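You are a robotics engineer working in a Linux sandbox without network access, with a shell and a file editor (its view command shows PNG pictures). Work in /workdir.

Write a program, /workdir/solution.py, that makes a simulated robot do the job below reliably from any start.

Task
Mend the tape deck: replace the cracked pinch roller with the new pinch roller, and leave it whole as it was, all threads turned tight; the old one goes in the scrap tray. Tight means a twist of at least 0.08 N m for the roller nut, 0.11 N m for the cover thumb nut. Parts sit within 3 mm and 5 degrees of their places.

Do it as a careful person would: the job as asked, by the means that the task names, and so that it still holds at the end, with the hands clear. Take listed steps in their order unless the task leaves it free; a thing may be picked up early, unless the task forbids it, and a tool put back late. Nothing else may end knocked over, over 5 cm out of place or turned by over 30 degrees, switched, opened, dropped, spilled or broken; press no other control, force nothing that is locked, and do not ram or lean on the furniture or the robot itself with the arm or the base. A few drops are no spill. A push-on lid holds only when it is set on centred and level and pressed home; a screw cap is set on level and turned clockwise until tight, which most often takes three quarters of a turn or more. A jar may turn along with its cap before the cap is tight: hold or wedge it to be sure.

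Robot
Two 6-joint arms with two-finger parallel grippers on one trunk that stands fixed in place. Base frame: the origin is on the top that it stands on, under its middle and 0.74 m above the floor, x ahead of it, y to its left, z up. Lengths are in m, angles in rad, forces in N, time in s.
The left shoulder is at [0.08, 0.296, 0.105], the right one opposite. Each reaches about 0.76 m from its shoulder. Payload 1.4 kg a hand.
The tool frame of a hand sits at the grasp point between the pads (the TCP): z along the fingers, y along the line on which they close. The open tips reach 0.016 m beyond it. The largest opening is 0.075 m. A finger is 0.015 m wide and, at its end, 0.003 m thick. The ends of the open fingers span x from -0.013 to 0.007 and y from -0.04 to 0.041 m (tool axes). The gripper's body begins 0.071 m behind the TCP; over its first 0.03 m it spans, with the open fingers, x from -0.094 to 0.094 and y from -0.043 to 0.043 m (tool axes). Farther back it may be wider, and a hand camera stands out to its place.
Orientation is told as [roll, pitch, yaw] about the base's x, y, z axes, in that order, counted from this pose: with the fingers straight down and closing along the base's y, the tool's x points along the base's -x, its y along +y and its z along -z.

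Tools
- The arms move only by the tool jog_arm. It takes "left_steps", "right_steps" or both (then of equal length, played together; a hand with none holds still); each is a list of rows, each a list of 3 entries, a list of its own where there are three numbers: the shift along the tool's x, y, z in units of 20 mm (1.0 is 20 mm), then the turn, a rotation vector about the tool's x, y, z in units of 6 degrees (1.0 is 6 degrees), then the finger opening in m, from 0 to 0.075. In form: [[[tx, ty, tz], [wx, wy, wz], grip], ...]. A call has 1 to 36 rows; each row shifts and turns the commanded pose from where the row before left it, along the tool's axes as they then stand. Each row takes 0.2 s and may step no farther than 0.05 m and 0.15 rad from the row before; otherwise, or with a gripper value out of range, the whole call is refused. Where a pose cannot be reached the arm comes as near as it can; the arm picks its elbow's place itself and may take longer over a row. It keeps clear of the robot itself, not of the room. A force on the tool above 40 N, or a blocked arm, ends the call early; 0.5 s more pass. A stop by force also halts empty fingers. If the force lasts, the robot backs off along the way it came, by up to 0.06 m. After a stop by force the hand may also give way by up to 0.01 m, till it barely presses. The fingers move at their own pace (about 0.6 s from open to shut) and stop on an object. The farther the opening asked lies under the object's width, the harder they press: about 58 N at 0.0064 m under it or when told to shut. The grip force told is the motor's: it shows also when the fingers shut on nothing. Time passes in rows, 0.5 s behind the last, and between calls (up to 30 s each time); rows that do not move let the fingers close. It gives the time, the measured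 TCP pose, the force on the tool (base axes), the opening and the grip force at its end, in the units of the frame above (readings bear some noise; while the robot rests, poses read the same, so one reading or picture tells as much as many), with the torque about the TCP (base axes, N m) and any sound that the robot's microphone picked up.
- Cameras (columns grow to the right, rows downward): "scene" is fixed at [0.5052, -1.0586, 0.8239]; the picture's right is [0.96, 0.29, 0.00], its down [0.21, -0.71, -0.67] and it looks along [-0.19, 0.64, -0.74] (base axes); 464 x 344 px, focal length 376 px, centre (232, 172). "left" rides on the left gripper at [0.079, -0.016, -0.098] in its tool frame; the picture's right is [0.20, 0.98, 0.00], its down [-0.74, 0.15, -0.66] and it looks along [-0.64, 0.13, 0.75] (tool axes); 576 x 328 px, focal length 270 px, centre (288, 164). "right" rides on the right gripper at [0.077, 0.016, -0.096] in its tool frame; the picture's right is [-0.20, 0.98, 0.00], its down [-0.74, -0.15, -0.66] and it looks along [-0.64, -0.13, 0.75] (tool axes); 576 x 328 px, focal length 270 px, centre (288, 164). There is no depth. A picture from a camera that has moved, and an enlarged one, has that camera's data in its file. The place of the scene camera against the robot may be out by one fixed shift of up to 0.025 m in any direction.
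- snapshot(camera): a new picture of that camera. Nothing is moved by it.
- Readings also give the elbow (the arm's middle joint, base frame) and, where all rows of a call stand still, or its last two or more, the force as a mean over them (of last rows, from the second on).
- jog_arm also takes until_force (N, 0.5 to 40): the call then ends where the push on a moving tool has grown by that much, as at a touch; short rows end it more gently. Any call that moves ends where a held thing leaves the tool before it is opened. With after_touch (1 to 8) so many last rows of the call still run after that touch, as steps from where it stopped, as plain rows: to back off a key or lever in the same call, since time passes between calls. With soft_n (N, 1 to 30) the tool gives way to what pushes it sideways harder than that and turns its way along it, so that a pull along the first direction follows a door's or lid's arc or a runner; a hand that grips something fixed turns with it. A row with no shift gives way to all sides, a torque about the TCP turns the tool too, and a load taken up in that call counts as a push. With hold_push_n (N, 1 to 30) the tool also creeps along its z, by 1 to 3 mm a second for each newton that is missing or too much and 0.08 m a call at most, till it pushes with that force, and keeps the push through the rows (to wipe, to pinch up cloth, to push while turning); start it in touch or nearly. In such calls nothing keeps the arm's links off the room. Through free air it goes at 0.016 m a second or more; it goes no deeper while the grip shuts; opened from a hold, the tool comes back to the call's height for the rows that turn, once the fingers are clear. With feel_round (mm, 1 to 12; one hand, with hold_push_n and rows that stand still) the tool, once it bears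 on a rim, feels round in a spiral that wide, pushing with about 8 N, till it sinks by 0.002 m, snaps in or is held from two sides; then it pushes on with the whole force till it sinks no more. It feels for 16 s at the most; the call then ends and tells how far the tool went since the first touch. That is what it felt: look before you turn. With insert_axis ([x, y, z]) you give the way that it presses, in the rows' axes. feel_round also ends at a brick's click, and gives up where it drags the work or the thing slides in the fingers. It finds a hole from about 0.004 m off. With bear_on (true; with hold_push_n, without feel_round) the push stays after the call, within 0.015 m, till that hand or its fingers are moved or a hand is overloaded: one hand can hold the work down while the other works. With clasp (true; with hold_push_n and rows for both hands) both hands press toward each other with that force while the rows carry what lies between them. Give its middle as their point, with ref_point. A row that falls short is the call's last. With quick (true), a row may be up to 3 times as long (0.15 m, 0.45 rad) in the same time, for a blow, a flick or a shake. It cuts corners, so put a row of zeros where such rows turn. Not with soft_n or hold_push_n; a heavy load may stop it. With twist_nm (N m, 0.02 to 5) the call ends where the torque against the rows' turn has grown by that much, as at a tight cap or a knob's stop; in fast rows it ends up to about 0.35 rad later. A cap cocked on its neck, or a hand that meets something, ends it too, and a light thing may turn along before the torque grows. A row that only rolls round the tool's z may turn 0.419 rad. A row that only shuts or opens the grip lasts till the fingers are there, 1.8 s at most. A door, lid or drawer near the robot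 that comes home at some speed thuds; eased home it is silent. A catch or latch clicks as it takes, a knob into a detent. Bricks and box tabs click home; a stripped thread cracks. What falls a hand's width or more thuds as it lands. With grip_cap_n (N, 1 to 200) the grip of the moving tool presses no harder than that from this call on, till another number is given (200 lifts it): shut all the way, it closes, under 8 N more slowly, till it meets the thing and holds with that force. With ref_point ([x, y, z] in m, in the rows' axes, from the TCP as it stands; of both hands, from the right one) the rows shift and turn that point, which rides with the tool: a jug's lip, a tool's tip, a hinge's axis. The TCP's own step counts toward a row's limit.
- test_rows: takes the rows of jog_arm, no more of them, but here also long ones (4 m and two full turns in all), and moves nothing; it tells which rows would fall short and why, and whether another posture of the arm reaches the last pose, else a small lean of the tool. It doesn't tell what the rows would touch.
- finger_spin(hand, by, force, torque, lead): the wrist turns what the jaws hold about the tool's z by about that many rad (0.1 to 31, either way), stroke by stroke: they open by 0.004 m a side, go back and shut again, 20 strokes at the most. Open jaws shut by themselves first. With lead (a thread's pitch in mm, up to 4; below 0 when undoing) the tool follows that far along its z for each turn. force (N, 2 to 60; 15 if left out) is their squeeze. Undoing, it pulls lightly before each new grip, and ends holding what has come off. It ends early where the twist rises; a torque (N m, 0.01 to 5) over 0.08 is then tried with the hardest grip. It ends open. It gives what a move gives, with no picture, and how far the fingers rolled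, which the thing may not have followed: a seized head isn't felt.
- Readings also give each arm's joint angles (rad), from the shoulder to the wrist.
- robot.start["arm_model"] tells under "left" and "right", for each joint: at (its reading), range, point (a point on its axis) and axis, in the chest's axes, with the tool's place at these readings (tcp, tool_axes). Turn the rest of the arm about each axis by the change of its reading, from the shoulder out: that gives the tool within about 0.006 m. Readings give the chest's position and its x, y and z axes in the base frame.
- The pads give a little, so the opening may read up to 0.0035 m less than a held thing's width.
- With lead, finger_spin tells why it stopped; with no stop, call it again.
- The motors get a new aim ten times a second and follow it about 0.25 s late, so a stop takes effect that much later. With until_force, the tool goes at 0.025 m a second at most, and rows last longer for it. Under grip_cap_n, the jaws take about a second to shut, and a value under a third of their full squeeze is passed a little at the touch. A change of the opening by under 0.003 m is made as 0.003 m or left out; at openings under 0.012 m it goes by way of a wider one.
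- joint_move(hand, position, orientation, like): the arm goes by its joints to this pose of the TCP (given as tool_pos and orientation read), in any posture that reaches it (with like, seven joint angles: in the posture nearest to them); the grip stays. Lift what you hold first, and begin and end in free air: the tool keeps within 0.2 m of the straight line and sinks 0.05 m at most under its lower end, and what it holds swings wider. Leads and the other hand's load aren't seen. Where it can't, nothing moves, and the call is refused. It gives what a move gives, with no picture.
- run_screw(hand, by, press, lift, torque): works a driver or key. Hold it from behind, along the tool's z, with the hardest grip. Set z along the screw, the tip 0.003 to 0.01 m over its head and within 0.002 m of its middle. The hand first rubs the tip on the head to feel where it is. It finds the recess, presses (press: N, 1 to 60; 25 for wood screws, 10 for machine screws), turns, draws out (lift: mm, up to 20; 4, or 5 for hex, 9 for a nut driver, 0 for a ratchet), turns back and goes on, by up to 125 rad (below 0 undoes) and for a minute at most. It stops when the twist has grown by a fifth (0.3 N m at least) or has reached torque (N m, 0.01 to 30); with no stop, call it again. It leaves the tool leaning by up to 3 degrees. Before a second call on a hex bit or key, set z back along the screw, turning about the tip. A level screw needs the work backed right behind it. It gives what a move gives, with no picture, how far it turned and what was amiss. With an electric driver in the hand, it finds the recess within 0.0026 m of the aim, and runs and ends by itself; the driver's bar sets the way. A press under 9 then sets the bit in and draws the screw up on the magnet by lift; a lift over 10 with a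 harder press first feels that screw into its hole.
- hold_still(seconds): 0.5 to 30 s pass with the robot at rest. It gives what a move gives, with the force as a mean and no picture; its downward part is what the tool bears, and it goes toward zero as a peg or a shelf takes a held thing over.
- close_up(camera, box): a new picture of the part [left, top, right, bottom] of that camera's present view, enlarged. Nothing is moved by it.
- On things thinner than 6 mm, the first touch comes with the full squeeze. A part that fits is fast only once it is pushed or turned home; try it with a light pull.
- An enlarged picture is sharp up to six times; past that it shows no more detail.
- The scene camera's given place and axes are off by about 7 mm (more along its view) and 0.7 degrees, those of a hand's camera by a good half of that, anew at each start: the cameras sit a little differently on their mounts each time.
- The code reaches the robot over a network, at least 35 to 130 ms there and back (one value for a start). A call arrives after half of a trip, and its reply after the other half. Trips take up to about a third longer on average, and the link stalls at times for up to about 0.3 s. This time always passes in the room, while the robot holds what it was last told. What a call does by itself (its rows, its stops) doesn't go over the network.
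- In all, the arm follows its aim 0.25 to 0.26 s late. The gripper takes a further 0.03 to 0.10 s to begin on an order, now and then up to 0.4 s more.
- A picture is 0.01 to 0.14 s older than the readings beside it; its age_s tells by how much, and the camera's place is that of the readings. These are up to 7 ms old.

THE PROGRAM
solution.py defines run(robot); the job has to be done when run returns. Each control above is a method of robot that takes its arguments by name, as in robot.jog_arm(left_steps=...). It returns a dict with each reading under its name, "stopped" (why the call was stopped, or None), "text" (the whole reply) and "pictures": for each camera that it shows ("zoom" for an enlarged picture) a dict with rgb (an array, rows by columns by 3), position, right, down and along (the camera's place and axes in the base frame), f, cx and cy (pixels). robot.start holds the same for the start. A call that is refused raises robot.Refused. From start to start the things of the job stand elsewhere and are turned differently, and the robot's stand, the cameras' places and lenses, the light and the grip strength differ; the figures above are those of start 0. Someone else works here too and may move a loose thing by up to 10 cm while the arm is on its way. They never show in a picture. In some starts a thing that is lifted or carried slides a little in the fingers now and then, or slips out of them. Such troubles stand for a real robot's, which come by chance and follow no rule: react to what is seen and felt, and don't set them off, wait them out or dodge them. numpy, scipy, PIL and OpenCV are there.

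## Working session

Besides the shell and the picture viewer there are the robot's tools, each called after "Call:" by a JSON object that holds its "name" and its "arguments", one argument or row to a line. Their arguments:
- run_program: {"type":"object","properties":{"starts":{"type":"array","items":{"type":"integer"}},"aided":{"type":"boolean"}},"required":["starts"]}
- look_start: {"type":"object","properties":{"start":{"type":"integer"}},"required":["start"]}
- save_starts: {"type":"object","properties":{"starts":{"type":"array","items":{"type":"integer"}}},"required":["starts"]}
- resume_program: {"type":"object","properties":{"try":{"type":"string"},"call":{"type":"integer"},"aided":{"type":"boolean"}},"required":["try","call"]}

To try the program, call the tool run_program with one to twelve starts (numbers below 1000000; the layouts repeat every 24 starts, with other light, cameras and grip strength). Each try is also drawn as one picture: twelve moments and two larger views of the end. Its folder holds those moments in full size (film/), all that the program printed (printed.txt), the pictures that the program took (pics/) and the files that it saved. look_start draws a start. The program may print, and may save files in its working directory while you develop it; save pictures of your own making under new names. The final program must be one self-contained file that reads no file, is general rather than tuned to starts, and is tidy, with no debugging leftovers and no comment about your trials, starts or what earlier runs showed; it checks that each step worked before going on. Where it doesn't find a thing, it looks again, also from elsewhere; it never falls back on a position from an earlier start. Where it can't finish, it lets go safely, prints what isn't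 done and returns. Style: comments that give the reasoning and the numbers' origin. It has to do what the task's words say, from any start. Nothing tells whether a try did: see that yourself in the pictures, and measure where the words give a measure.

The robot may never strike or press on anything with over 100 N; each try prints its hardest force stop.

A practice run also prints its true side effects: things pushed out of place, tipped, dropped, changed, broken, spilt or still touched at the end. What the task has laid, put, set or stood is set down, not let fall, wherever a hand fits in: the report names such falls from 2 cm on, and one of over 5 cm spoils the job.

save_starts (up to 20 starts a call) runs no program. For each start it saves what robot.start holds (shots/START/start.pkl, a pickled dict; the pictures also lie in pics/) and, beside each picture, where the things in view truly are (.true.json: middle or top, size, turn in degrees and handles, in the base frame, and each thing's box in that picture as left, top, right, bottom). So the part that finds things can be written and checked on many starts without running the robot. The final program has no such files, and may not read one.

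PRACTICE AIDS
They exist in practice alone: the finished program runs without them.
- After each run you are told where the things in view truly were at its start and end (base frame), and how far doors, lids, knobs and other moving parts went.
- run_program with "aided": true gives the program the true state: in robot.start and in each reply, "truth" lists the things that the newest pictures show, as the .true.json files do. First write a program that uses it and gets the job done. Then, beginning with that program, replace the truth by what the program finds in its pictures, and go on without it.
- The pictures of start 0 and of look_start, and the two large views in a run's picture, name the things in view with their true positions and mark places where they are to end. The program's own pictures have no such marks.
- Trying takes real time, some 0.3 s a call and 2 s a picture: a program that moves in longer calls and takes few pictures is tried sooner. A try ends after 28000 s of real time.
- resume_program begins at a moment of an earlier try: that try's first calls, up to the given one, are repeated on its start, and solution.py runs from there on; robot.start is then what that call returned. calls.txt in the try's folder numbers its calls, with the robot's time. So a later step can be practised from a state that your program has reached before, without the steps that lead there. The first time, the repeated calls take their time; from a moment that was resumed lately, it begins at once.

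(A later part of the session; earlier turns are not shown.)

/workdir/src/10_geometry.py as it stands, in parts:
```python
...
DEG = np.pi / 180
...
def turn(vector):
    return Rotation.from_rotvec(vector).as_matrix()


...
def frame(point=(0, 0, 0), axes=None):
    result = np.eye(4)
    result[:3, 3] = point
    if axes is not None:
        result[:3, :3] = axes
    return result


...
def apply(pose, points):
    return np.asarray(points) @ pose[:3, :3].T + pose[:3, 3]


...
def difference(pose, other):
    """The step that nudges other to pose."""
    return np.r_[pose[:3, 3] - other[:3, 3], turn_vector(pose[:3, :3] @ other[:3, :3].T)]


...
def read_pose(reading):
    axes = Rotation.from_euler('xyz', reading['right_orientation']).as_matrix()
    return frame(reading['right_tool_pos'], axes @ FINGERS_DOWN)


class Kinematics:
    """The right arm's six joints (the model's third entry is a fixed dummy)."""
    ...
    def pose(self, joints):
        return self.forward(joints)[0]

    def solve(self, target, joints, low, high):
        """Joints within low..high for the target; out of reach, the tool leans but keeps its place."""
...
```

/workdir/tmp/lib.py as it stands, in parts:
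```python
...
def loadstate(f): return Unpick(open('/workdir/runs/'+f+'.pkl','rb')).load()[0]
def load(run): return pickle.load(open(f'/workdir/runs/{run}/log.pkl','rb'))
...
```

```bash
cd /workdir
for s in 43 35 44 60; do echo "== $s"; grep -E "MISS|LOST|!!|chose|tray|=====|HUNT|raise" runs/025_start$s/trace.txt | sed -n '/===== 7/,$p' | cut -c1-210 | head -14; done
```

```text
== 43
[258 511s] ===== 7 put the cracked roller in the scrap tray
[260 513s] MISS err [ 8.9  6.  -2.1] yaw 87.3 tilt [ 1.2 -2.3] F -0.5 0.2 0.1 M -0.02 -0.12 0.04 w 36.1 0.0
[261 516s] MISS err [14.2  5.7 -3. ] yaw -17.9 tilt [ 2.2 -6.1] F 1.2 -0.4 0.2 M -0.03 -0.08 0.0 w 2.9 0.0
    ('put the cracked roller in the scrap tray', lambda: self.scrap(self.old_roller)),
    self.hand.find_tray()
  File "solution.py", line 1118, in find_tray
    for middle in self.survey(np.array([0.3, 0.05]) if self.tray is None else self.tray[:2, 3]):
    raise Blocked('the hand is blocked')
== 35
[264 522s] ===== 7 put the cracked roller in the scrap tray
[266 524s] MISS err [11.2  8.  -1. ] yaw 87.3 tilt [ 1.6 -3. ] F 0.4 0.4 -0.3 M 0.0 -0.1 0.0 w 36.0 0.0
[267 526s] e cracked roller in the scrap tray', lambda: self.scrap(self.old_roller)),
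    self.hand.find_tray()
  File "solution.py", line 1118, in find_tray
    for middle in self.survey(np.array([0.3, 0.05]) if self.tray is None else self.tray[:2, 3]):
    raise Blocked('the hand is blocked')
== 44
[263 537s] ===== 7 put the cracked roller in the scrap tray
[267 543s]   tray 1.77 [365.3 110.3  14. ] 168
[279 558s] chose room 10 lean 21 roll 112
[282 566s] MISS err [ -3.2  -0.2 -17.9] yaw 133.3 tilt [  8.6 -20.5] F -0.1 0.4 -1.2 M 0.01 0.01 -0.02 w 31.0 20.7
[282 566s] LOST last):
  File "solution.py", line 1295, in put_in_tray
    self.travel(raised(pose, 0.05))
    raise Blocked('the hand is blocked')
[283 571s] MISS err [ 0.1 -1.9 11.5] yaw 135.0 tilt [ 10.5 -28.6] F -0.7 0.1 -0.5 M 0.0 -0.02 -0.02 w 31.0 20.6
[284 571s] chose room 10 lean 21 roll -112
[286 579s] MISS err [-0.5 -2.2  6.4] yaw -92.1 tilt [ 10.1 -30.9] F 0.7 -0.3 0.4 M -0.02 0.03 0.03 w 31.0 20.5
[287 581s] MISS err [ -2.1  -1.1 -11.1] yaw -92.2 tilt [  7.1 -21.9] F -1.3 1.5 -1.0 M 0.01 -0.01 0.02 w 31.0 20.2
[287 581s] LOST last):
  File "solution.py", line 1295, in put_in_tray
== 60
[271 539s] ===== 7 put the cracked roller in the scrap tray
[275 544s]   tray 1.98 [302.5 135.3  14. ] 150
[288 559s] chose room 10 lean 16 roll -112
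[290 566s]    !! jog_arm {'stopped': 'stopped in row 17 (right hand): the arm was blocked; the commanded pose is now the measured one'}
[290 566s] MISS err [ -1.9   1.1 -12.4] yaw -86.9 tilt [ 10.8 -23.7] F 0.7 -0.3 -0.9 M 0.05 0.01 0.03 w 31.1 21.1
[290 566s] LOST ack (most recent call last):
  File "solution.py", line 1295, in put_in_tray
    self.travel(raised(pose, 0.05))
    raise Blocked('the hand is blocked')
[291 568s]    !! jog_arm {'right hand out of reach, approached as far as the arm can': "row 4 (row 4: the arm can't take that pose from this posture; short by 0.009 m and 0.035 rad)"}
[293 569s] chose room 10 lean 16 roll -112
[294 571s] MISS err [-4.3 -0.8 -4.5] yaw -89.3 tilt [ 12.6 -25.3] F -4.8 1.6 -2.2 M 0.03 -0.01 0.01 w 31.1 20.8
[296 575s] MISS err [-0.   1.7 -6.5] yaw -86.9 tilt [ 11.3 -24.7] F 2.1 -0.5 -0.7 M 0.03 -0.03 0.01 w 31.1 21.2
[297 578s] MISS err [ 5.   3.3 12.1] yaw -86.2 tilt [  9.1 -20.4] F 1.4 -0.8 -0.2 M -0.01 0.03 0.01 w 31.1 20.8
```

```bash
cd /workdir && for s in 49 26 52 30 24 33 58 60 44 43 35; do echo "== $s MISS $(grep -c MISS runs/025_start$s/trace.txt) LOST $(grep -c LOST runs/025_start$s/trace.txt) short $(grep -c 'out of reach' runs/025_start$s/trace.txt)"; done; grep -h MISS runs/025_start{49,26,52,30}/trace.txt | cut -c1-130 | head -30; cat runs/025_start55/trace.txt | cut -c1-200 | head -8
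```

```text
== 49 MISS 4 LOST 0 short 0
== 26 MISS 4 LOST 6 short 0
== 52 MISS 3 LOST 0 short 0
== 30 MISS 3 LOST 1 short 0
== 24 MISS 13 LOST 8 short 0
== 33 MISS 16 LOST 8 short 0
== 58 MISS 5 LOST 1 short 0
== 60 MISS 18 LOST 8 short 1
== 44 MISS 18 LOST 8 short 2
== 43 MISS 3 LOST 0 short 0
== 35 MISS 2 LOST 1 short 0
[288 568s] MISS err [-4.6  0.6 -8.1] yaw -97.7 tilt [  3.2 -13.5] F -1.7 1.2 -2.6 M -0.02 -0.02 0.0 w 31.2 22.5
[292 574s] MISS err [3.7 0.6 5.5] yaw -97.1 tilt [  3.7 -16.9] F 0.5 0.1 -0.3 M 0.03 -0.01 -0.01 w 31.2 22.0
[296 581s] MISS err [ 1.9 -0.9  6.8] yaw -96.1 tilt [ 0.1 -0.7] F -3.2 1.6 0.6 M 0.01 0.02 0.0 w 31.2 22.3
[339 626s] MISS err [-1.8 -4.4 -4.4] yaw 98.9 tilt [ 2.2 -5. ] F -0.6 0.5 -1.4 M 0.01 0.02 0.0 w 36.5 0.0
[286 540s] MISS err [5.9 0.5 6.7] yaw 121.3 tilt [  2.9 -14.8] F -2.2 0.8 -1.1 M -0.06 -0.06 -0.05 w 30.6 24.7
[289 546s] MISS err [ 1.7 -0.7  7.7] yaw 120.1 tilt [ 0.2 -0.5] F -1.7 2.1 -0.7 M 0.01 -0.02 -0.05 w 30.6 24.2
[291 548s] MISS err [ 8.2  1.5 14.4] yaw 120.6 tilt [ 1.2 -5.4] F -0.4 0.2 1.3 M 0.0 -0.02 -0.03 w 46.5 0.0
[293 551s] MISS err [ 0.4 -1.3 14.7] yaw 121.0 tilt [  2.8 -15.3] F -3.8 2.2 -1.5 M 0.01 0.01 -0.02 w 46.5 0.0
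[297 583s] MISS err [-4.5 -1.  -9.1] yaw -87.7 tilt [ 2.2 -5.4] F 2.4 -0.9 -1.3 M 0.01 0.01 -0.01 w 47.0 0.0
[301 586s] MISS err [-2.   0.7  7.1] yaw -88.6 tilt [  6.7 -16.7] F 0.0 0.2 0.8 M -0.02 0.01 -0.02 w 47.0 0.0
[389 674s] MISS err [-1.6  0.7 -6.7] yaw 35.5 tilt [ 0.3 -1.6] F 1.0 0.7 -0.3 M 0.01 -0.04 0.04 w 23.1 21.4
[304 579s] MISS err [-4.2  0.1 -7.3] yaw -95.4 tilt [  4.2 -14.7] F -2.2 2.0 -1.3 M 0.02 0.01 -0.02 w 31.0 23.3
[307 585s] MISS err [ 2.  -0.   7.5] yaw -94.4 tilt [ 1.3 -4.5] F -2.5 0.7 0.6 M 0.05 0.05 -0.05 w 31.0 24.0
[313 590s] MISS err [-1.1 -0.2  6.6] yaw -94.9 tilt [  4.8 -17.2] F -3.4 0.9 -1.3 M 0.02 -0.02 0.01 w 47.0 0.1
[0 0s] ===== 0 find the deck
[5 6s] fingers 0.63 [ 75.3  13.1 -88.6]
[10 15s] fingers 0.67 [ 75.3  13.1 -88.7]
[15 24s] fingers 0.63 [ 75.3  13.1 -88.7]
[17 30s] Traceback (most recent call last):
  File "solution.py", line 1581, in run
    try: main(REC)
         ~~~~^^^^^
```

```bash
cd /workdir && cat tmp/t5.py; python3 tmp/t5.py 025_start60 cover | tail -12 | cut -c1-200; sed -n '/===== 7/,$p' runs/025_start60/trace.txt | grep -vE "^ |look|search|pulse|fit|^<|^$" | cut -c1-190 | sed -n '14,60p'
```

```text
exec(open('/workdir/tmp/lib.py').read())
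# print whenever a thing's true pose changes
run=sys.argv[1];L=load(run);last={}
keys=sys.argv[2].split(',')
for i,(n,k,r) in enumerate(L):
    for t in r.get('truth',[]) or []:
        if 'centre' in t and any(x in t['name'] for x in keys):
            v=np.r_[np.array(t['centre'])*1e3,t['yaw'],t['tilt']]
            if t['name'] not in last or np.abs(v-last[t['name']]).max()>2.5:
                print(i,n,'%.0f'%r.get('time',0),t['name'],v);last[t['name']]=v
324 test_rows 0 cover thumb nut [ 391. -382.   75.  -77.    0.]
325 test_rows 0 cover thumb nut [ 297. -289.   75.   -5.    0.]
325 test_rows 0 cover thumb nut [ 391. -382.   75.  -77.    0.]
326 test_rows 0 cover thumb nut [ 297. -289.   75.   -5.    0.]
326 test_rows 0 cover thumb nut [ 391. -382.   75.  -77.    0.]
327 jog_arm 622 head cover [ 356. -289.   92.    4.    6.]
327 jog_arm 622 cover thumb nut [ 284. -255.   75.  -25.    0.]
327 jog_arm 622 cover thumb nut [ 391. -382.   75.  -77.    0.]
328 jog_arm 623 cover thumb nut [ 284. -255.   75.  -25.    0.]
328 jog_arm 623 cover thumb nut [ 391. -382.   75.  -77.    0.]
329 jog_arm 625 cover thumb nut [ 284. -255.   75.  -25.    0.]
329 jog_arm 625 cover thumb nut [ 391. -382.   75.  -77.    0.]
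[296 575s] MISS err [-0.   1.7 -6.5] yaw -86.9 tilt [ 11.3 -24.7] F 2.1 -0.5 -0.7 M 0.03 -0.03 0.01 w 31.1 21.2
[297 578s] MISS err [ 5.   3.3 12.1] yaw -86.2 tilt [  9.1 -20.4] F 1.4 -0.8 -0.2 M -0.01 0.03 0.01 w 31.1 20.8
[297 578s] LOST last):
[298 583s] MISS err [ 1.6  2.5 28.6] yaw -87.7 tilt [ 13.8 -27.6] F -1.0 1.3 -0.4 M 0.0 -0.05 -0.01 w 31.1 21.6
[298 583s] slid p [306.4 139.3 154.3] yaw -87.7 tilt [ 13.8 -27.6] F -1.0 1.3 -0.4 M 0.0 -0.05 -0.01 w 31.1 21.6 [10.   6.3 31.2]
[300 583s] chose room 10 lean 18 roll -103
[301 585s] MISS err [ 1.   1.4 32.7] yaw -87.1 tilt [ 15.4 -31.3] F -3.0 1.6 -1.2 M 0.0 -0.03 0.02 w 31.1 21.2
[301 585s] LOST nt call last):
[302 589s] MISS err [ 4.2  2.6 18.9] yaw -88.4 tilt [ 14.4 -29.6] F -1.0 -0.1 0.1 M -0.01 -0.02 0.02 w 31.1 21.2
[302 589s] slid p [319.3 145.  144.6] yaw -88.4 tilt [ 14.4 -29.6] F -1.0 -0.1 0.1 M -0.01 -0.02 0.02 w 31.1 21.2 [13.2  6.5 21.8]
[304 589s] chose room 10 lean 18 roll -103
[305 591s] MISS err [ 0.9  1.6 34.5] yaw -87.9 tilt [ 16.4 -33. ] F -0.1 0.0 0.9 M -0.01 0.0 0.05 w 31.1 21.0
[305 591s] LOST nt call last):
[306 595s] MISS err [4.7 3.3 7. ] yaw -89.3 tilt [ 14.9 -30.3] F 1.5 -0.2 -0.8 M 0.03 -0.01 0.04 w 31.1 21.4
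[306 595s] slid p [330.3 151.5 132.7] yaw -89.3 tilt [ 14.9 -30.3] F 1.5 -0.2 -0.8 M 0.03 -0.01 0.04 w 31.1 21.4 [13.9  7.3 10. ]
[308 595s] chose room 10 lean 18 roll -103
[309 597s] MISS err [ 1.3 -0.1 40.7] yaw -88.2 tilt [ 17.8 -35.8] F -0.1 0.0 -0.3 M 0.0 0.01 -0.01 w 31.1 21.5
[309 597s] LOST nt call last):
[310 601s] slid p [337.7 155.1 125.6] yaw -89.2 tilt [ 15.7 -31.1] F 2.0 -1.2 -0.7 M -0.02 0.02 0.01 w 31.1 20.5 [9.7 6.8 3.1]
[312 601s] chose room 10 lean 18 roll -103
[313 603s] MISS err [ 1.4  1.9 26.6] yaw -87.7 tilt [ 18.4 -36.5] F -0.8 0.6 -0.8 M -0.01 -0.02 0.01 w 31.1 20.7
[313 603s] LOST nt call last):
[314 607s] MISS err [ 1.7 -0.6 13.1] yaw -88.4 tilt [ 17.1 -35.5] F 2.1 -2.0 0.6 M -0.02 0.01 -0.02 w 31.1 21.4
[314 607s] slid p [351.1 158.4 138.8] yaw -88.4 tilt [ 17.1 -35.5] F 2.1 -2.0 0.6 M -0.02 0.01 -0.02 w 31.1 21.4 [12.2  3.8 17.2]
[316 607s] chose room 10 lean 18 roll -103
[317 609s] MISS err [ 2.  -0.  33.7] yaw -86.7 tilt [ 20.1 -39.9] F -0.1 -0.4 0.2 M -0.01 0.02 0.01 w 31.1 21.7
[317 609s] LOST nt call last):
[318 613s] MISS err [4.7 1.9 8.3] yaw -87.5 tilt [ 18.9 -38.6] F 2.9 -0.8 -0.2 M 0.03 0.03 0.01 w 31.1 21.4
[318 613s] slid p [367.5 165.6 134. ] yaw -87.5 tilt [ 18.9 -38.6] F 2.9 -0.8 -0.2 M 0.03 0.03 0.01 w 31.1 21.4 [16.   6.5 13.1]
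[320 613s] chose room 10 lean 18 roll -103
[321 615s] MISS err [ 2.5  2.2 38.9] yaw -85.6 tilt [ 22.1 -43.6] F -2.6 1.6 -0.5 M -0.03 0.04 -0.01 w 31.1 21.4
[321 615s] LOST nt call last):
[326 615s] chose room 9 lean 1 roll 80
[327 622s] MISS err [ 7.8  2.5 -8.9] yaw 125.1 tilt [ 6.5 -9.2] F -0.8 -0.5 -1.7 M -0.02 -0.05 0.05 w 30.8 26.1
[329 625s] cent call last):
```

View /workdir/runs/025_start60/film.png

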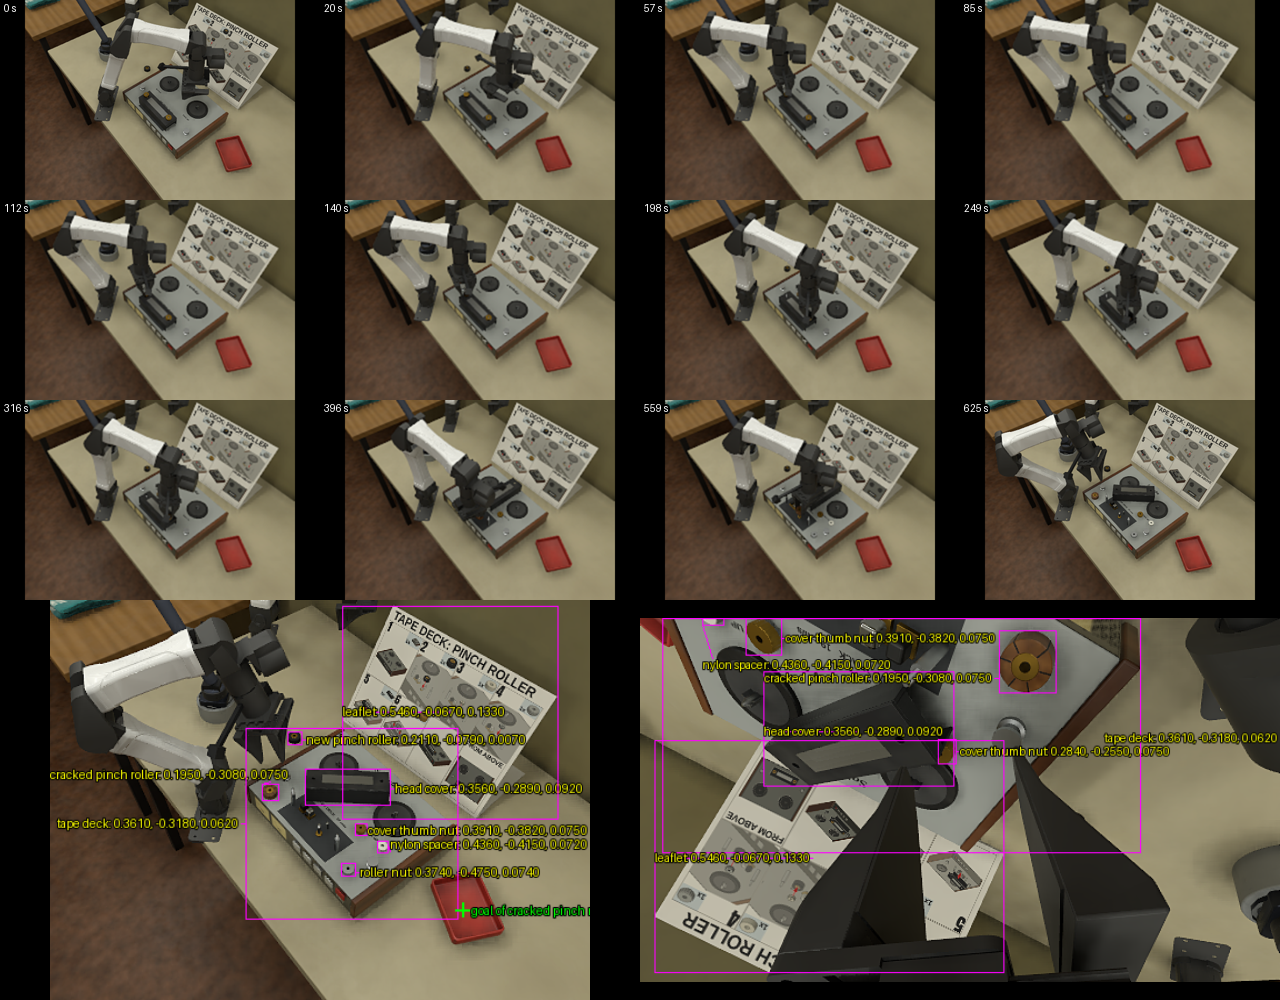

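```bash
cd /workdir && cat > tmp/t14.py <<'EOF'
exec(open('/workdir/tmp/lib.py').read())
run=sys.argv[1];a,b=int(sys.argv[2]),int(sys.argv[3]);L=load(run);K=Kinematics(L[0][2])
print('low',K.low,'high',K.high)
# replay from the measured pose before call a
j=max(i for i in range(a) if L[i][0]=='jog_arm')
r=L[j][2];rough=np.array(r['right_joint angles'])[K.JOINTS];q=K.solve(read_pose(r),rough,rough-.02,rough+.02);P=K.pose(q)
np.set_printoptions(precision=3)
for i in range(a,b):
    n,k,r=L[i]
    if n!='jog_arm': continue
    qs=[]
    for s,w,g in k['right_steps']:
        P=P@frame(np.array(s)*0.02,turn(np.array(w)*6*DEG));q=K.solve(P,q,K.low,K.high);qs.append(q)
    rough=np.array(r['right_joint angles'])[K.JOINTS];m=K.solve(read_pose(r),rough,rough-.02,rough+.02)
    print(i,'rows',len(qs),'t %.1f'%(r['time']-L[j][2]['time']),'q' if k.get('quick') else '', 'STOP' if r['stopped'] else '','meas',m,'meas-cmd',(m-q),'mm',difference(K.pose(m),P)[:3]*1e3)
    if os.environ.get('V')==str(i): print(np.array(qs))
    j=i
    if r['stopped'] or 'short by' in r['text']: P=read_pose(r);q=m
EOF
V=290 python3 tmp/t14.py 025_start60 286 302; V=260 python3 tmp/t14.py 025_start43 255 262
```

```text
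low [-2.58 -1.54  0.03 -1.54  0.03 -2.06] high [3.02 2.06 3.05 1.54 3.11 2.06]
287 rows 15 t 3.8   meas [-0.209  0.137  1.688  1.4    1.596 -1.006] meas-cmd [ 0.005 -0.007 -0.01   0.005  0.004 -0.002] mm [1.448 0.238 4.004]
289 rows 4 t 1.9   meas [-0.211  0.123  1.595  1.492  1.596 -1.005] meas-cmd [ 0.001 -0.005 -0.004  0.004  0.001 -0.002] mm [-0.143 -0.018  2.246]
290 rows 17 t 4.7 q STOP meas [-0.403  1.046  0.306  1.438  1.576  1.931] meas-cmd [ 0.004  0.072 -0.121  0.078  0.001  0.001] mm [-0.516  2.645 -7.909]
[[-0.242  0.261  1.468  1.502  1.613 -0.66 ]
 [-0.266  0.347  1.353  1.498  1.614 -0.467]
 [-0.291  0.426  1.241  1.498  1.612 -0.273]
 [-0.317  0.5    1.132  1.497  1.593 -0.077]
 [-0.342  0.568  1.026  1.496  1.578  0.123]
 [-0.365  0.632  0.926  1.495  1.569  0.328]
 [-0.387  0.693  0.832  1.493  1.551  0.528]
 [-0.411  0.745  0.755  1.491  1.517  0.703]
 [-0.429  0.795  0.681  1.489  1.499  0.891]
 [-0.441  0.844  0.612  1.486  1.491  1.083]
 [-0.447  0.89   0.545  1.481  1.493  1.278]
 [-0.446  0.934  0.483  1.474  1.525  1.476]
 [-0.427  0.974  0.43   1.446  1.545  1.677]
 [-0.416  0.993  0.419  1.366  1.574  1.881]
 [-0.4    1.009  0.417  1.329  1.596  2.012]
 [-0.4    1.009  0.417  1.347  1.586  1.941]
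 [-0.407  0.974  0.428  1.36   1.575  1.93 ]]
291 rows 10 t 1.5 q  meas [-0.402  1.078  0.313  1.397  1.573  1.956] meas-cmd [ 0.003  0.009 -0.022  0.     0.007 -0.018] mm [ 2.023 -0.271  1.352]
292 rows 5 t 1.6   meas [-0.404  1.026  0.428  1.35   1.559  1.981] meas-cmd [ 0.    -0.043  0.093 -0.046 -0.006  0.007] mm [-1.077  1.729 -1.748]
294 rows 4 t 2.1 q  meas [-0.404  0.928  0.532  1.293  1.561  1.991] meas-cmd [ 0.    -0.092  0.197 -0.098 -0.004  0.006] mm [-3.929  2.611 -4.507]
295 rows 12 t 3.0 q  meas [-0.404  0.991  0.46   1.34   1.563  1.996] meas-cmd [ 0.    -0.029  0.125 -0.05  -0.002  0.012] mm [ -3.629   1.911 -20.307]
296 rows 3 t 1.2   meas [-0.403  1.027  0.331  1.414  1.575  1.935] meas-cmd [ 0.003  0.093 -0.102  0.067 -0.003  0.018] mm [ -1.653   2.679 -26.455]
297 rows 9 t 2.5   meas [-0.404  1.13   0.34   1.385  1.578  1.906] meas-cmd [ 0.003 -0.032  0.107 -0.066 -0.006  0.015] mm [  0.605   2.387 -10.944]
298 rows 23 t 5.2   meas [-0.404  0.996  0.407  1.304  1.561  1.971] meas-cmd [ 0.003 -0.168  0.328 -0.178 -0.007  0.018] mm [0.192 2.6   4.458]
301 rows 4 t 2.2 q  meas [-0.404  0.912  0.47   1.255  1.564  1.975] meas-cmd [ 0.002 -0.147  0.275 -0.164 -0.004  0.012] mm [0.228 1.548 8.168]
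low [-2.58 -1.54  0.03 -1.54  0.03 -2.06] high [3.02 2.06 3.05 1.54 3.11 2.06]
255 rows 7 t 2.4   meas [-0.223  0.496  1.345  1.225  1.582 -0.942] meas-cmd [ 0.     0.002 -0.006  0.006  0.002 -0.001] mm [-0.184 -0.291  0.83 ]
256 rows 1 t 0.9   meas [-0.223  0.495  1.346  1.225  1.582 -0.942] meas-cmd [ 0.     0.001 -0.005  0.006  0.002 -0.001] mm [-0.284 -0.291  0.73 ]
260 rows 7 t 2.3   meas [-0.221  0.527  1.028  1.462  1.583 -0.941] meas-cmd [ 0.002  0.006  0.002 -0.045  0.001 -0.   ] mm [10.852 -1.675 -2.747]
[[-0.217  0.481  1.28   1.321  1.57  -0.934]
 [-0.217  0.519  1.219  1.384  1.57  -0.935]
 [-0.217  0.528  1.152  1.446  1.57  -0.935]
 [-0.217  0.54   1.077  1.506  1.57  -0.935]
 [-0.216  0.545  1.012  1.529  1.578 -0.936]
 [-0.216  0.545  1.012  1.517  1.577 -0.936]
 [-0.223  0.521  1.026  1.506  1.582 -0.941]]
261 rows 12 t 3.0 q  meas [-0.468  0.626  0.866  1.457  1.576  0.645] meas-cmd [ 0.005  0.018 -0.015 -0.05   0.003 -0.   ] mm [14.467 -5.57  -3.409]
```

```bash
cd /workdir && grep -h offsets runs/025_start*/trace.txt runs/023_start11/trace.txt | cut -c1-80; ls -d runs/025_start* | tr '\n' ' '; cat > tmp/t15.py <<'EOF'
exec(open('/workdir/tmp/lib.py').read())
L=load('025_start60');K=Kinematics(L[0][2])
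print(K.points.round(4));
def wrist(q):
    chain=np.eye(4)
    for p,r in list(zip(K.points,turn(K.axes*(q-K.at)[:,None])))[:3]: chain=chain@frame(p-r@p,r)
    return apply(chain,K.points[3])
for q4 in (0.03,.2,.3,.4,.5,.6,.7,.8,.9,1.0):
    q=K.at.copy();q[2]=q4;print(q4,'%.1f'%(np.linalg.norm(wrist(q)-K.points[1])*1e3),end=' | ')
print()
for run in ('025_start43','025_start35','023_start11','025_start49','025_start24','025_start33','025_start58','025_start26'):
    L=load(run);q=np.array([r['right_joint angles'] for n,k,r in L if n=='jog_arm'])[:,K.JOINTS]
    job=loadstate(run+'/s2');o=job.hand.arm.offsets
    print(run,'off',o.round(3),'max J5 %.3f true %.3f'%(q[:,3].max(),q[:,3].max()+o[3]),'J7 %.3f %.3f true %.3f %.3f'%(q[:,5].min(),q[:,5].max(),q[:,5].min()+o[5],q[:,5].max()+o[5]))
EOF
python3 tmp/t15.py
```

```text
[15 20s] offsets [ 0.   0.1 -0.   1.3 -0.8  1.1]
[15 21s] offsets [ 0.  -0.3  0.   1.6  3.1  0.2]
[15 17s] offsets [ 0.   0.1 -0.1 -5.  -1.9  0.2]
[15 20s] offsets [-0.  -0.2  0.1  5.1 -0.7  2.7]
[15 20s] offsets [ 0.  -0.1  0.   4.9  0.8 -1.1]
[15 20s] offsets [ 0.   0.2  0.   4.1 -0.1 -0.4]
[15 21s] offsets [ 0.  -0.1  0.   1.3 -0.6 -0.7]
[15 21s] offsets [ 0.  -0.3 -0.1 -3.  -1.8 -4.9]
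[15 20s] offsets [ 0.  -0.2  0.   0.8  0.5 -2.3]
[15 22s] offsets [-0.   0.  -0.  -1.4  0.8  3.3]
[15 20s] offsets [ 0.   0.  -0.1 -5.7 -0.8  0.2]
[15 22s] offsets [-0.  -0.   0.   4.8  0.7 -1. ]
runs/025_start24 runs/025_start26 runs/025_start30 runs/025_start33 runs/025_start35 runs/025_start43 runs/025_start44 runs/025_start49 runs/025_start52 runs/025_start55 runs/025_start58 runs/025_start60 [[ 0.06 -0.3   0.06]
 [ 0.08 -0.3   0.1 ]
 [ 0.2  -0.3   0.34]
 [ 0.45 -0.3   0.37]
 [ 0.49 -0.3   0.29]
 [ 0.45 -0.3   0.26]]
0.03 513.4 | 0.2 516.2 | 0.3 516.0 | 0.4 514.6 | 0.5 511.9 | 0.6 507.9 | 0.7 502.7 | 0.8 496.2 | 0.9 488.4 | 1.0 479.5 | 
025_start43 off [ 0.    0.   -0.    0.08 -0.   -0.01] max J5 1.480 true 1.558 J7 -2.028 2.032 true -2.037 2.023
025_start35 off [ 0.   -0.   -0.    0.09  0.01 -0.02] max J5 1.482 true 1.571 J7 -2.025 2.033 true -2.045 2.013
023_start11 off [-0.   -0.   -0.    0.09  0.01 -0.02] max J5 1.494 true 1.585 J7 -2.009 2.028 true -2.026 2.011
025_start49 off [ 0.   -0.01 -0.   -0.05 -0.03 -0.08] max J5 1.529 true 1.477 J7 -2.021 2.032 true -2.104 1.949
025_start24 off [ 0.    0.   -0.    0.03 -0.01  0.02] max J5 1.511 true 1.537 J7 -2.019 2.030 true -2.001 2.048
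025_start33 off [-0.   -0.    0.    0.09 -0.01  0.05] max J5 1.534 true 1.624 J7 -2.035 2.019 true -1.987 2.067
025_start58 off [-0.   -0.   -0.01 -0.02  0.01  0.06] max J5 1.503 true 1.486 J7 -2.030 2.032 true -1.973 2.089
025_start26 off [ 0.   -0.01 -0.    0.03  0.06  0.  ] max J5 1.522 true 1.551 J7 -2.033 2.033 true -2.031 2.035
```

```bash
cd /workdir && echo 24; sed -n '/===== 11/,$p' runs/025_start24/trace.txt | grep -vE "^ |^<|^$" | cut -c1-170 | head -30; echo 30;  grep -B14 -A3 "LOST" runs/025_start30/trace.txt | grep -vE "^ +[~^]|^<|^$" | cut -c1-170
```

```text
24
[478 825s] ===== 11 put on the cover
[482 830s]   look 0.99 176 [1.1 0.5 0.4] [-0.1 -0.2  0.1]
[482 830s]   search head cover 0.86 [ -1.5 132.  109. ]
[482 830s]   fit head cover 1.00 165/174 [ -1.5 131.9  67.9] d [ 0.1 -0.  -0.1] [-0.   0.   0.1]
[484 834s]   look 0.99 104 [ 0.3 -0.1  0.1] [ 0.1 -0.2 -0.1]
[485 835s]     pulse [-3.  -1.1 -1.9 -0.1] [  6.3  10.9 -10.5   0. ] [ 4.1 11.2 -3.4  0. ] [1.09, 1.28, 1.53, 1.5]
[486 836s]     pulse [-0.9  0.8 -0.9 -0.1] [ 2.2 -0.  -7.2 -0. ] [ 0.1  0.7 -6.2  0.1] [1.14, 1.28, 1.57, 1.5]
[486 836s] at head cover err [-0.  -0.3  0.7] yaw 90.1 tilt [-0.3  0.2] F -0.6 -0.4 -0.6 M 0.01 0.02 0.0 w 71.3 0.0
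[488 838s]   look 0.97 113 [ 0.6 -0.1  0.1] [ 0. -0.  0.]
[488 838s]   fit head cover 0.94 92/174 [ -1.1 132.1  67.8] d [-0.1  0.2 -0.1] [-0.  0. -0.]
[488 838s] holds p [ -1.  131.7  90.7] yaw 90.1 tilt [-0.3  0.1] F -0.5 -0.2 -0.3 M 0.09 -0.02 0.01 w 55.7 22.7 held [-0.5  0.1 22.9]
[490 842s] MISS err [16.3 28.1 -0. ] yaw 0.3 tilt [ 6.8 -3.2] F 4.4 3.7 -1.5 M 0.08 -0.2 0.05 w 55.7 22.4
[490 842s] LOST ~~~~^^^^^
[491 844s] MISS err [16.2 28.1 -0. ] yaw 0.3 tilt [ 6.8 -3.2] F 4.9 3.4 -0.2 M 0.14 -0.2 0.03 w 55.7 22.0
[491 844s] LOST ~~~~^^^^^
[492 845s] MISS err [16.1 28.2 -0. ] yaw 0.3 tilt [ 6.8 -3.1] F 4.4 3.3 -0.8 M 0.12 -0.26 0.02 w 55.7 23.0
[492 845s] LOST ~~~~^^^^^
[493 846s] MISS err [15.9 28.   0.1] yaw 0.3 tilt [ 6.9 -3.1] F 4.4 2.5 -1.0 M 0.06 -0.2 0.03 w 55.7 22.0
[493 846s] LOST ~~~~^^^^^
[494 847s] MISS err [15.9 28.   0.2] yaw 0.3 tilt [ 6.9 -3.1] F 3.6 2.5 -1.4 M 0.12 -0.19 0.06 w 55.7 22.7
[494 847s] LOST ~~~~^^^^^
[495 848s] MISS err [15.9 28.   0.1] yaw 0.2 tilt [ 6.9 -3.1] F 3.8 2.5 -0.3 M 0.11 -0.2 0.07 w 55.7 22.5
[495 848s] LOST ~~~~^^^^^
[496 849s] MISS err [15.9 27.9  0.1] yaw 0.2 tilt [ 6.9 -3. ] F 4.4 3.1 -0.8 M 0.16 -0.23 0.03 w 55.7 22.0
[496 849s] LOST ~~~~^^^^^
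[497 851s] MISS err [15.9 28.   0.1] yaw 0.2 tilt [ 7. -3.] F 3.8 1.8 -1.3 M 0.11 -0.21 0.01 w 55.7 22.1
[497 851s] LOST ~~~~^^^^^
[499 855s] MISS err [ 2.1  2.1 16.6] yaw 90.2 tilt [ 1.6 -1.2] F 0.3 -0.4 8.7 M 0.29 0.1 -0.03 w 55.7 22.4
[501 859s] in(REC)
30
[5 5s]   caught 1 0.87 167 [-6.7  3.1  0.6]
[5 5s] STATE s0 real 8
[5 5s] ===== 1 measure the arm against the deck
[7 7s]   caught 0 0.96 98 [-0.5 -0.7  2.3]
[9 10s]   caught 0 0.93 225 [-0.4  1.5 -1.4]
[11 12s]   caught 0 0.94 166 [-1.2  1.8  0.4]
[13 15s]   caught 0 0.96 91 [ 0.7 -1.8  0.7]
[15 17s]   caught 0 0.96 133 [ 0.1 -0.2  0.3]
[15 17s] offsets [ 0.   0.1 -0.1 -5.  -1.9  0.2]
[15 17s] STATE s1 real 25
[15 17s] ===== 2 take off the left thumb nut
[18 21s]   look 0.90 168 [ 0.4  0.7 -1. ] [ 0.3 -0.2 -0. ]
[18 21s]   search left thumb nut 0.74 [-70.7  -0.6 123. ]
[19 21s]   fit left thumb nut 0.54 42/78 [-69.8   0.6 110. ] d [0.9 1.1 0. ] [ 0. -0.  0.]
[19 21s] LOST e "solution.py", line 1183, in take
    return self.unscrew(thing)
  File "solution.py", line 1395, in unscrew
```

```bash
cd /workdir && echo 33; sed -n '/===== 6/,$p' runs/025_start33/trace.txt | grep -vE "^ |^<|^$|pulse" | cut -c1-190 | head -48; python3 tmp/t5.py 025_start33 spacer | cut -c1-120
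```

```text
33
[258 495s] ===== 6 take off the spacer
[262 501s]   look 0.94 238 [ 0.3  0.1 -0. ] [ 0.2 -0.2  0.1]
[262 501s]   search spacer 0.81 [20.3 -4.4 93.4]
[263 501s]   fit spacer 0.91 72/79 [20.  -3.9 86.6] d [-0.3  0.5 -0. ] [-0.  0.  0.]
[265 503s]   look 0.95 177 [ 0.2 -0.7  0.1] [ 0.   0.  -0.1]
[269 507s] at spacer err [0.1 0.2 0.2] yaw 90.0 tilt [-0.   0.2] F 0.3 0.5 0.1 M -0.02 0.02 -0.01 w 34.8 0.1
[271 508s]   look 0.95 180 [ 0.1 -0.1  0.2] [ 0.1 -0.1  0. ]
[272 508s]   fit spacer 0.82 51/79 [20.  -3.9 86.6] d [-0.   0.1 -0. ] [-0.  0.  0.]
[272 508s] holds p [ 20.1  -3.9 105.1] yaw 90.1 tilt [-0.1  0.2] F -0.8 -0.3 -0.2 M -0.03 0.0 -0.01 w 20.0 22.6 held [-0.   0.  18.5]
[273 512s] slid p [ 20.   -4.  127.4] yaw 90.1 tilt [-0.1  0.3] F -0.6 0.2 -0.4 M -0.04 0.0 0.0 w 20.0 22.1 [-0.2 -0.2  0.9]
[275 512s] chose room 10 lean 0 roll 60
[277 516s] MISS err [12.   6.9 -2.1] yaw 87.6 tilt [ 1.9 -2.7] F 1.1 -0.7 -0.8 M -0.02 -0.11 0.02 w 20.0 22.8
[277 516s] LOST y", line 1333, in shift
[278 519s] slid p [132.4  79.2 123.9] yaw 87.6 tilt [-0.5  0.9] F -0.1 0.9 0.3 M 0.02 0.03 0.0 w 20.0 22.5 [-0.9 -0.5 -2.6]
[280 519s] chose room 10 lean 0 roll 60
[281 521s] MISS err [12.4  9.  -4. ] yaw 88.0 tilt [ 2.7 -4.1] F -0.5 0.4 -1.7 M -0.02 -0.11 -0.01 w 20.0 22.2
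[281 521s] LOST  in shift
[282 525s] MISS err [13.   8.  -4.3] yaw 88.1 tilt [ 1.6 -2.4] F -1.4 0.9 -2.0 M -0.05 -0.12 0.0 w 20.0 22.1
[282 525s] slid p [159.8  97.4 122.2] yaw 88.1 tilt [ 1.6 -2.4] F -1.4 0.9 -2.0 M -0.05 -0.12 0.0 w 20.0 22.1 [13.8  8.5 -4.3]
[283 527s] MISS err [23.4 15.7 -3.6] yaw 88.5 tilt [ 3.9 -6. ] F -0.7 0.9 -1.0 M -0.06 -0.27 0.02 w 20.0 22.6
[283 527s] slid p [184.1 113.6 122.9] yaw 88.5 tilt [ 3.9 -6. ] F -0.7 0.9 -1.0 M -0.06 -0.27 0.02 w 20.0 22.6 [25.4 16.9 -3.5]
[285 527s] chose room 10 lean 0 roll 60
[286 529s] MISS err [21.2 14.4  3. ] yaw 89.1 tilt [  6.1 -10.1] F -1.6 0.2 -0.5 M -0.02 -0.19 0.03 w 20.0 23.2
[286 529s] LOST  in shift
[287 534s] MISS err [33.9 21.8 -0.5] yaw 90.5 tilt [  7.4 -11.9] F 1.6 -0.4 -0.7 M -0.07 -0.27 -0.02 w 20.0 22.9
[287 534s] slid p [219.1 136.2 126.1] yaw 90.5 tilt [  7.4 -11.9] F 1.6 -0.4 -0.7 M -0.07 -0.27 -0.02 w 20.0 22.9 [37.8 24.2  0.1]
[289 534s] chose room 10 lean 0 roll 60
[290 535s] MISS err [33.3 22.   7.2] yaw 91.4 tilt [  9.8 -16. ] F 1.8 -0.2 -0.2 M -0.07 -0.32 0.01 w 20.0 22.3
[290 535s] LOST  in shift
[291 543s]    !! jog_arm {'stopped': 'stopped in row 23 (right hand): the force on the tool passed its limit at 40 N (the readings are from after the stop); the commanded pose is now the mea
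[291 543s] MISS err [   4.2    2.3 -104.9] yaw 92.1 tilt [ 0.9 -2.6] F -21.5 4.8 -7.8 M -0.06 -0.18 0.01 w 20.0 22.6
[291 543s] LOST ^^^^^^^^^^^^^^^^^^^^^^^^^^^^^^^^^^^^^^^^^^^^^^^^^^^^
[292 544s]    !! jog_arm {'stopped': 'stopped in row 1 (right hand): the arm was blocked; the commanded pose is now the measured one', 'the right upper arm leant on something, up to 15 N': '
[292 544s] MISS err [  -9.1   -6.2 -112.7] yaw 92.1 tilt [-1.  0.] F -2.9 0.7 0.6 M -0.01 -0.01 -0.01 w 20.0 23.2
[292 544s] LOST ^^^^^^^^^^^^^^^^^^^^^^^^^^^^^^^^^^^^^^^^^^^^^^^^^^^^
[293 552s]    !! jog_arm {'hardest press of base, trunk or arm so far': '110 N'}
[294 554s]    !! jog_arm {'hardest press of base, trunk or arm so far': '110 N'}
[294 554s] MISS err [22.8 15.5 13.5] yaw 95.2 tilt [ 10.7 -17.2] F -3.1 1.0 -2.3 M -0.01 -0.24 0.01 w 20.0 22.3
[294 554s] slid p [242.5 151.  140. ] yaw 95.2 tilt [ 10.7 -17.2] F -3.1 1.0 -2.3 M -0.01 -0.24 0.01 w 20.0 22.3 [28.4 18.9 14.6]
[296 554s] chose room 10 lean 0 roll 60
[297 556s]    !! jog_arm {'hardest press of base, trunk or arm so far': '110 N'}
[297 556s] MISS err [14.5  9.6 21.4] yaw 96.2 tilt [ 12.2 -19.8] F 0.1 -0.6 0.2 M -0.04 -0.14 -0.01 w 20.0 22.4
[297 556s] LOST  in shift
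[298 560s]    !! jog_arm {'hardest press of base, trunk or arm so far': '110 N'}
[298 560s] MISS err [ 19.5  12.9 -14.2] yaw 100.2 tilt [ 10.2 -17. ] F -0.3 0.7 -3.0 M -0.04 -0.17 -0.02 w 20.0 22.5
[298 560s] slid p [260.  161.7 112.3] yaw 100.2 tilt [ 10.2 -17. ] F -0.3 0.7 -3.0 M -0.04 -0.17 -0.02 w 20.0 22.5 [ 25.   16.1 -13.1]
[299 564s]    !! jog_arm {'hardest press of base, trunk or arm so far': '110 N'}
[299 564s] MISS err [  0.1   0.4 -16.2] yaw 105.3 tilt [ 10.3 -17.4] F 0.5 1.4 0.2 M 0.01 -0.01 0.01 w 20.0 22.2
195 snapshot 0 nylon spacer [ 310. -397.   90.  -45.    0.]
273 jog_arm 512 nylon spacer [ 309. -397.  112.  -45.    0.]
276 jog_arm 513 nylon spacer [ 310. -397.  140.  -45.    0.]
277 jog_arm 516 nylon spacer [ 449. -419.  137.  -48.    4.]
278 jog_arm 519 nylon spacer [ 447. -418.  108.  -47.    1.]
281 jog_arm 521 nylon spacer [ 466. -422.  135.  -47.    5.]
282 jog_arm 525 nylon spacer [ 481. -425.  106.  -47.    3.]
283 jog_arm 527 nylon spacer [ 510. -431.  106.  -47.    8.]
286 jog_arm 529 nylon spacer [ 509. -432.  142.  -47.   12.]
287 jog_arm 534 nylon spacer [ 549. -440.  107.  -46.   14.]
290 jog_arm 535 nylon spacer [ 550. -440.  144.  -46.   19.]
291 jog_arm 543 nylon spacer [ 584. -447.   66.  -44.   18.]
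292 jog_arm 544 nylon spacer [ 584. -447.   76.  -45.   19.]
293 jog_arm 552 nylon spacer [ 574. -446.   79.  -43.   16.]
294 jog_arm 554 nylon spacer [ 573. -446.  120.  -43.   21.]
297 jog_arm 556 nylon spacer [ 564. -445.  157.  -43.   23.]
298 jog_arm 560 nylon spacer [ 589. -449.   91.  -37.   20.]
299 jog_arm 564 nylon spacer [ 592. -451.   86.  -32.   20.]
300 jog_arm 565 nylon spacer [ 599. -453.   85.  -27.   20.]
301 test_rows 0 nylon spacer [ 600. -454.   90.  -27.   21.]
302 test_rows 0 nylon spacer [ 601. -454.   93.  -27.   22.]
303 jog_arm 567 nylon spacer [ 604. -454.  150.  -27.   28.]
304 jog_arm 568 nylon spacer [ 581. -453.    4. -159.  180.]
```

```bash
cd /workdir && echo 26; grep -vE "^ |^<|^$|pulse" runs/025_start26/trace.txt | sed -n '/===== 7/,/===== 8/p' | cut -c1-170 | head -60
```

```text
26
[247 495s] ===== 7 put the cracked roller in the scrap tray
[251 500s]   look 0.89 98 [ 0.5 -0.5 -1.9] [-0.4  0.1 -0.1]
[251 500s]   tray 0.91 [284.2  -6.7  14. ] 174
[254 503s]   look 0.87 123 [-0.4 -0.   1. ] [ 0.4 -0.3 -0. ]
[254 503s]   tray 1.86 [298.5 -12.4  14. ] 174
[257 507s]   look 0.96 214 [-0.   0.3  0.4] [ 0.2 -0.1  0.1]
[257 507s]   search cracked roller 0.68 [20.8 -3.9 86.5]
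[258 507s]   fit cracked roller 0.86 103/120 [20.1 -3.3 73.4] d [-0.8  0.6 -0.1] [-0.  0.  0.]
[260 510s]   look 0.92 143 [-0.1  0.7  0.1] [-0.1 -0.1  0. ]
[261 511s] at cracked roller err [-0.  -0.1 -0.1] yaw 90.1 tilt [-0.4  0.1] F -0.8 0.7 0.0 M 0.0 -0.02 -0.02 w 46.7 0.0
[263 512s]   look 0.93 143 [-0.3  0.1 -0.2] [-0.   0.1  0. ]
[264 512s]   fit cracked roller 0.79 76/120 [19.8 -3.2 73.4] d [-0.1  0.1 -0. ] [-0.  0. -0.]
[264 512s] holds p [19.9 -3.2 91.2] yaw 90.1 tilt [-0.3  0.1] F 0.3 0.3 -0.5 M -0.03 0.02 0.04 w 31.0 24.8 held [-0.1  0.1 17.8]
[265 516s]    !! jog_arm {'stopped': 'stopped in row 12 (right hand): the held thing left the tool; the commanded pose is now the measured one'}
[265 516s] LOST   self.move(self.holding_at((*here[:2, 3], height), heading(here)), slack=1, pace=pace, dither=0.7)
[265 516s] HUNT cracked roller
[269 521s]   look 0.95 257 [0.1 0.2 0.1] [-0.   0.1  0.3]
[270 521s]   fit cracked roller 0.87 104/120 [19.6 -3.5 72.9] d [-0.2  0.4 -0.6] [-0. -0.  0.]
[270 521s]   fit cracked roller 0.88 105/120 [19.6 -3.6 73.1] d [-0.2  0.3 -9.3] [-0. -0.  0.]
[270 521s]   fit cracked roller 0.19 23/120 [19.6 -3.9 94. ] d [-0.2 -0.   2.9] [ 0. -0.  0.]
[270 521s]   fit cracked roller 0.12 15/120 [19.5 -3.8 99.9] d [-0.3  0.1 -0.1] [-0. -0. -0.]
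[273 524s]   look 0.97 217 [-0.2  0.1  0.1] [ 0.1 -0.1 -0.1]
[273 524s]   search cracked roller 0.68 [19.6 -3.6 86.1]
[274 524s]   fit cracked roller 0.88 106/120 [19.5 -3.5 73.1] d [-0.1  0.  -0. ] [0. 0. 0.]
[276 526s]   look 0.93 148 [0.1 0.2 0.4] [-0.1  0.  -0. ]
[279 530s] at cracked roller err [-0.3  0.1 -0.4] yaw 89.9 tilt [0.  0.4] F 0.1 -0.5 -0.2 M 0.04 0.01 0.01 w 46.9 0.0
[281 531s]   look 0.92 140 [ 0.1 -0.  -0.6] [ 0.1  0.  -0. ]
[282 531s]   fit cracked roller 0.76 72/120 [19.5 -3.4 73.1] d [-0.1  0.1  0. ] [-0.  0.  0.]
[282 531s] holds p [19.7 -3.3 90.1] yaw 89.9 tilt [-0.   0.3] F 0.2 -1.0 0.2 M 0.02 -0.02 0.0 w 30.6 24.2 held [ 0.1  0.1 17. ]
[283 535s] slid p [ 20.7  -3.4 126.6] yaw 89.9 tilt [ 0.3 -0.3] F -0.7 0.7 -0.7 M -0.01 -0.02 -0.01 w 30.6 25.1 [1.1 0.  1.5]
[284 535s] chose room 10 lean 0 roll 110
[286 540s] MISS err [5.9 0.5 6.7] yaw 121.3 tilt [  2.9 -14.8] F -2.2 0.8 -1.1 M -0.06 -0.06 -0.05 w 30.6 24.7
[288 542s]   tray 1.26 [295.5  -0.4  14. ] 174
[289 546s] MISS err [ 1.7 -0.7  7.7] yaw 120.1 tilt [ 0.2 -0.5] F -1.7 2.1 -0.7 M 0.01 -0.02 -0.05 w 30.6 24.2
[289 546s] in tray err [ 1.7 -0.7  2.7] yaw 120.1 tilt [ 0.2 -0.5] F -1.7 2.1 -0.7 M 0.01 -0.02 -0.05 w 30.6 24.2
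[291 548s] MISS err [ 8.2  1.5 14.4] yaw 120.6 tilt [ 1.2 -5.4] F -0.4 0.2 1.3 M 0.0 -0.02 -0.03 w 46.5 0.0
[291 548s] LOST Traceback (most recent call last):
[291 548s] HUNT cracked roller
[293 551s] MISS err [ 0.4 -1.3 14.7] yaw 121.0 tilt [  2.8 -15.3] F -3.8 2.2 -1.5 M 0.01 0.01 -0.02 w 46.5 0.0
[293 551s] LOST ~~~~~~^^^^^^
[293 551s] HUNT cracked roller
[296 554s]   look 0.88 95 [ 0.6 -1.7 -0.8] [-0.5  0.4 -0.1]
[296 554s]   search cracked roller 0.49 [134.3 -49.7  13. ]
[296 554s]   search cracked roller 0.21 [152.3  53.3  81.5]
[296 554s]   search cracked roller 0.00 [122.3 112.3  86.5]
[296 554s]   search cracked roller 0.00 [ -4.7  49.3 122.1]
[299 558s]   look 0.89 104 [-0.6  1.3 -1.3] [ 0.6 -0.1  0.1]
[299 558s]   search cracked roller 0.32 [181.8  85.2  13. ]
[299 558s]   search cracked roller 0.25 [146.8 -40.8  81.5]
[299 558s]   search cracked roller 0.20 [105.8 108.2  86.5]
[299 558s]   search cracked roller 0.00 [-13.2  48.2 122.1]
[302 562s]   look 0.88 123 [-0.1 -0.7  1.5] [-0.1 -0.3  0. ]
[302 562s]   search cracked roller 0.86 [293.6 -12.4  13. ]
[302 562s]   search cracked roller 0.18 [180.6  49.6  81.5]
[302 562s]   search cracked roller 0.26 [107.6 141.6  86.5]
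[302 562s]   search cracked roller 0.00 [ 26.6 146.6 122.1]
[303 562s]   fit cracked roller 0.96 115/120 [293.6 -12.6  -0.3] d [ 0.1 -0.2 -0.3] [ 0. -0.  0.]
[303 562s] STATE s7 real 1147
[303 562s] ===== 8 put on the new roller
```

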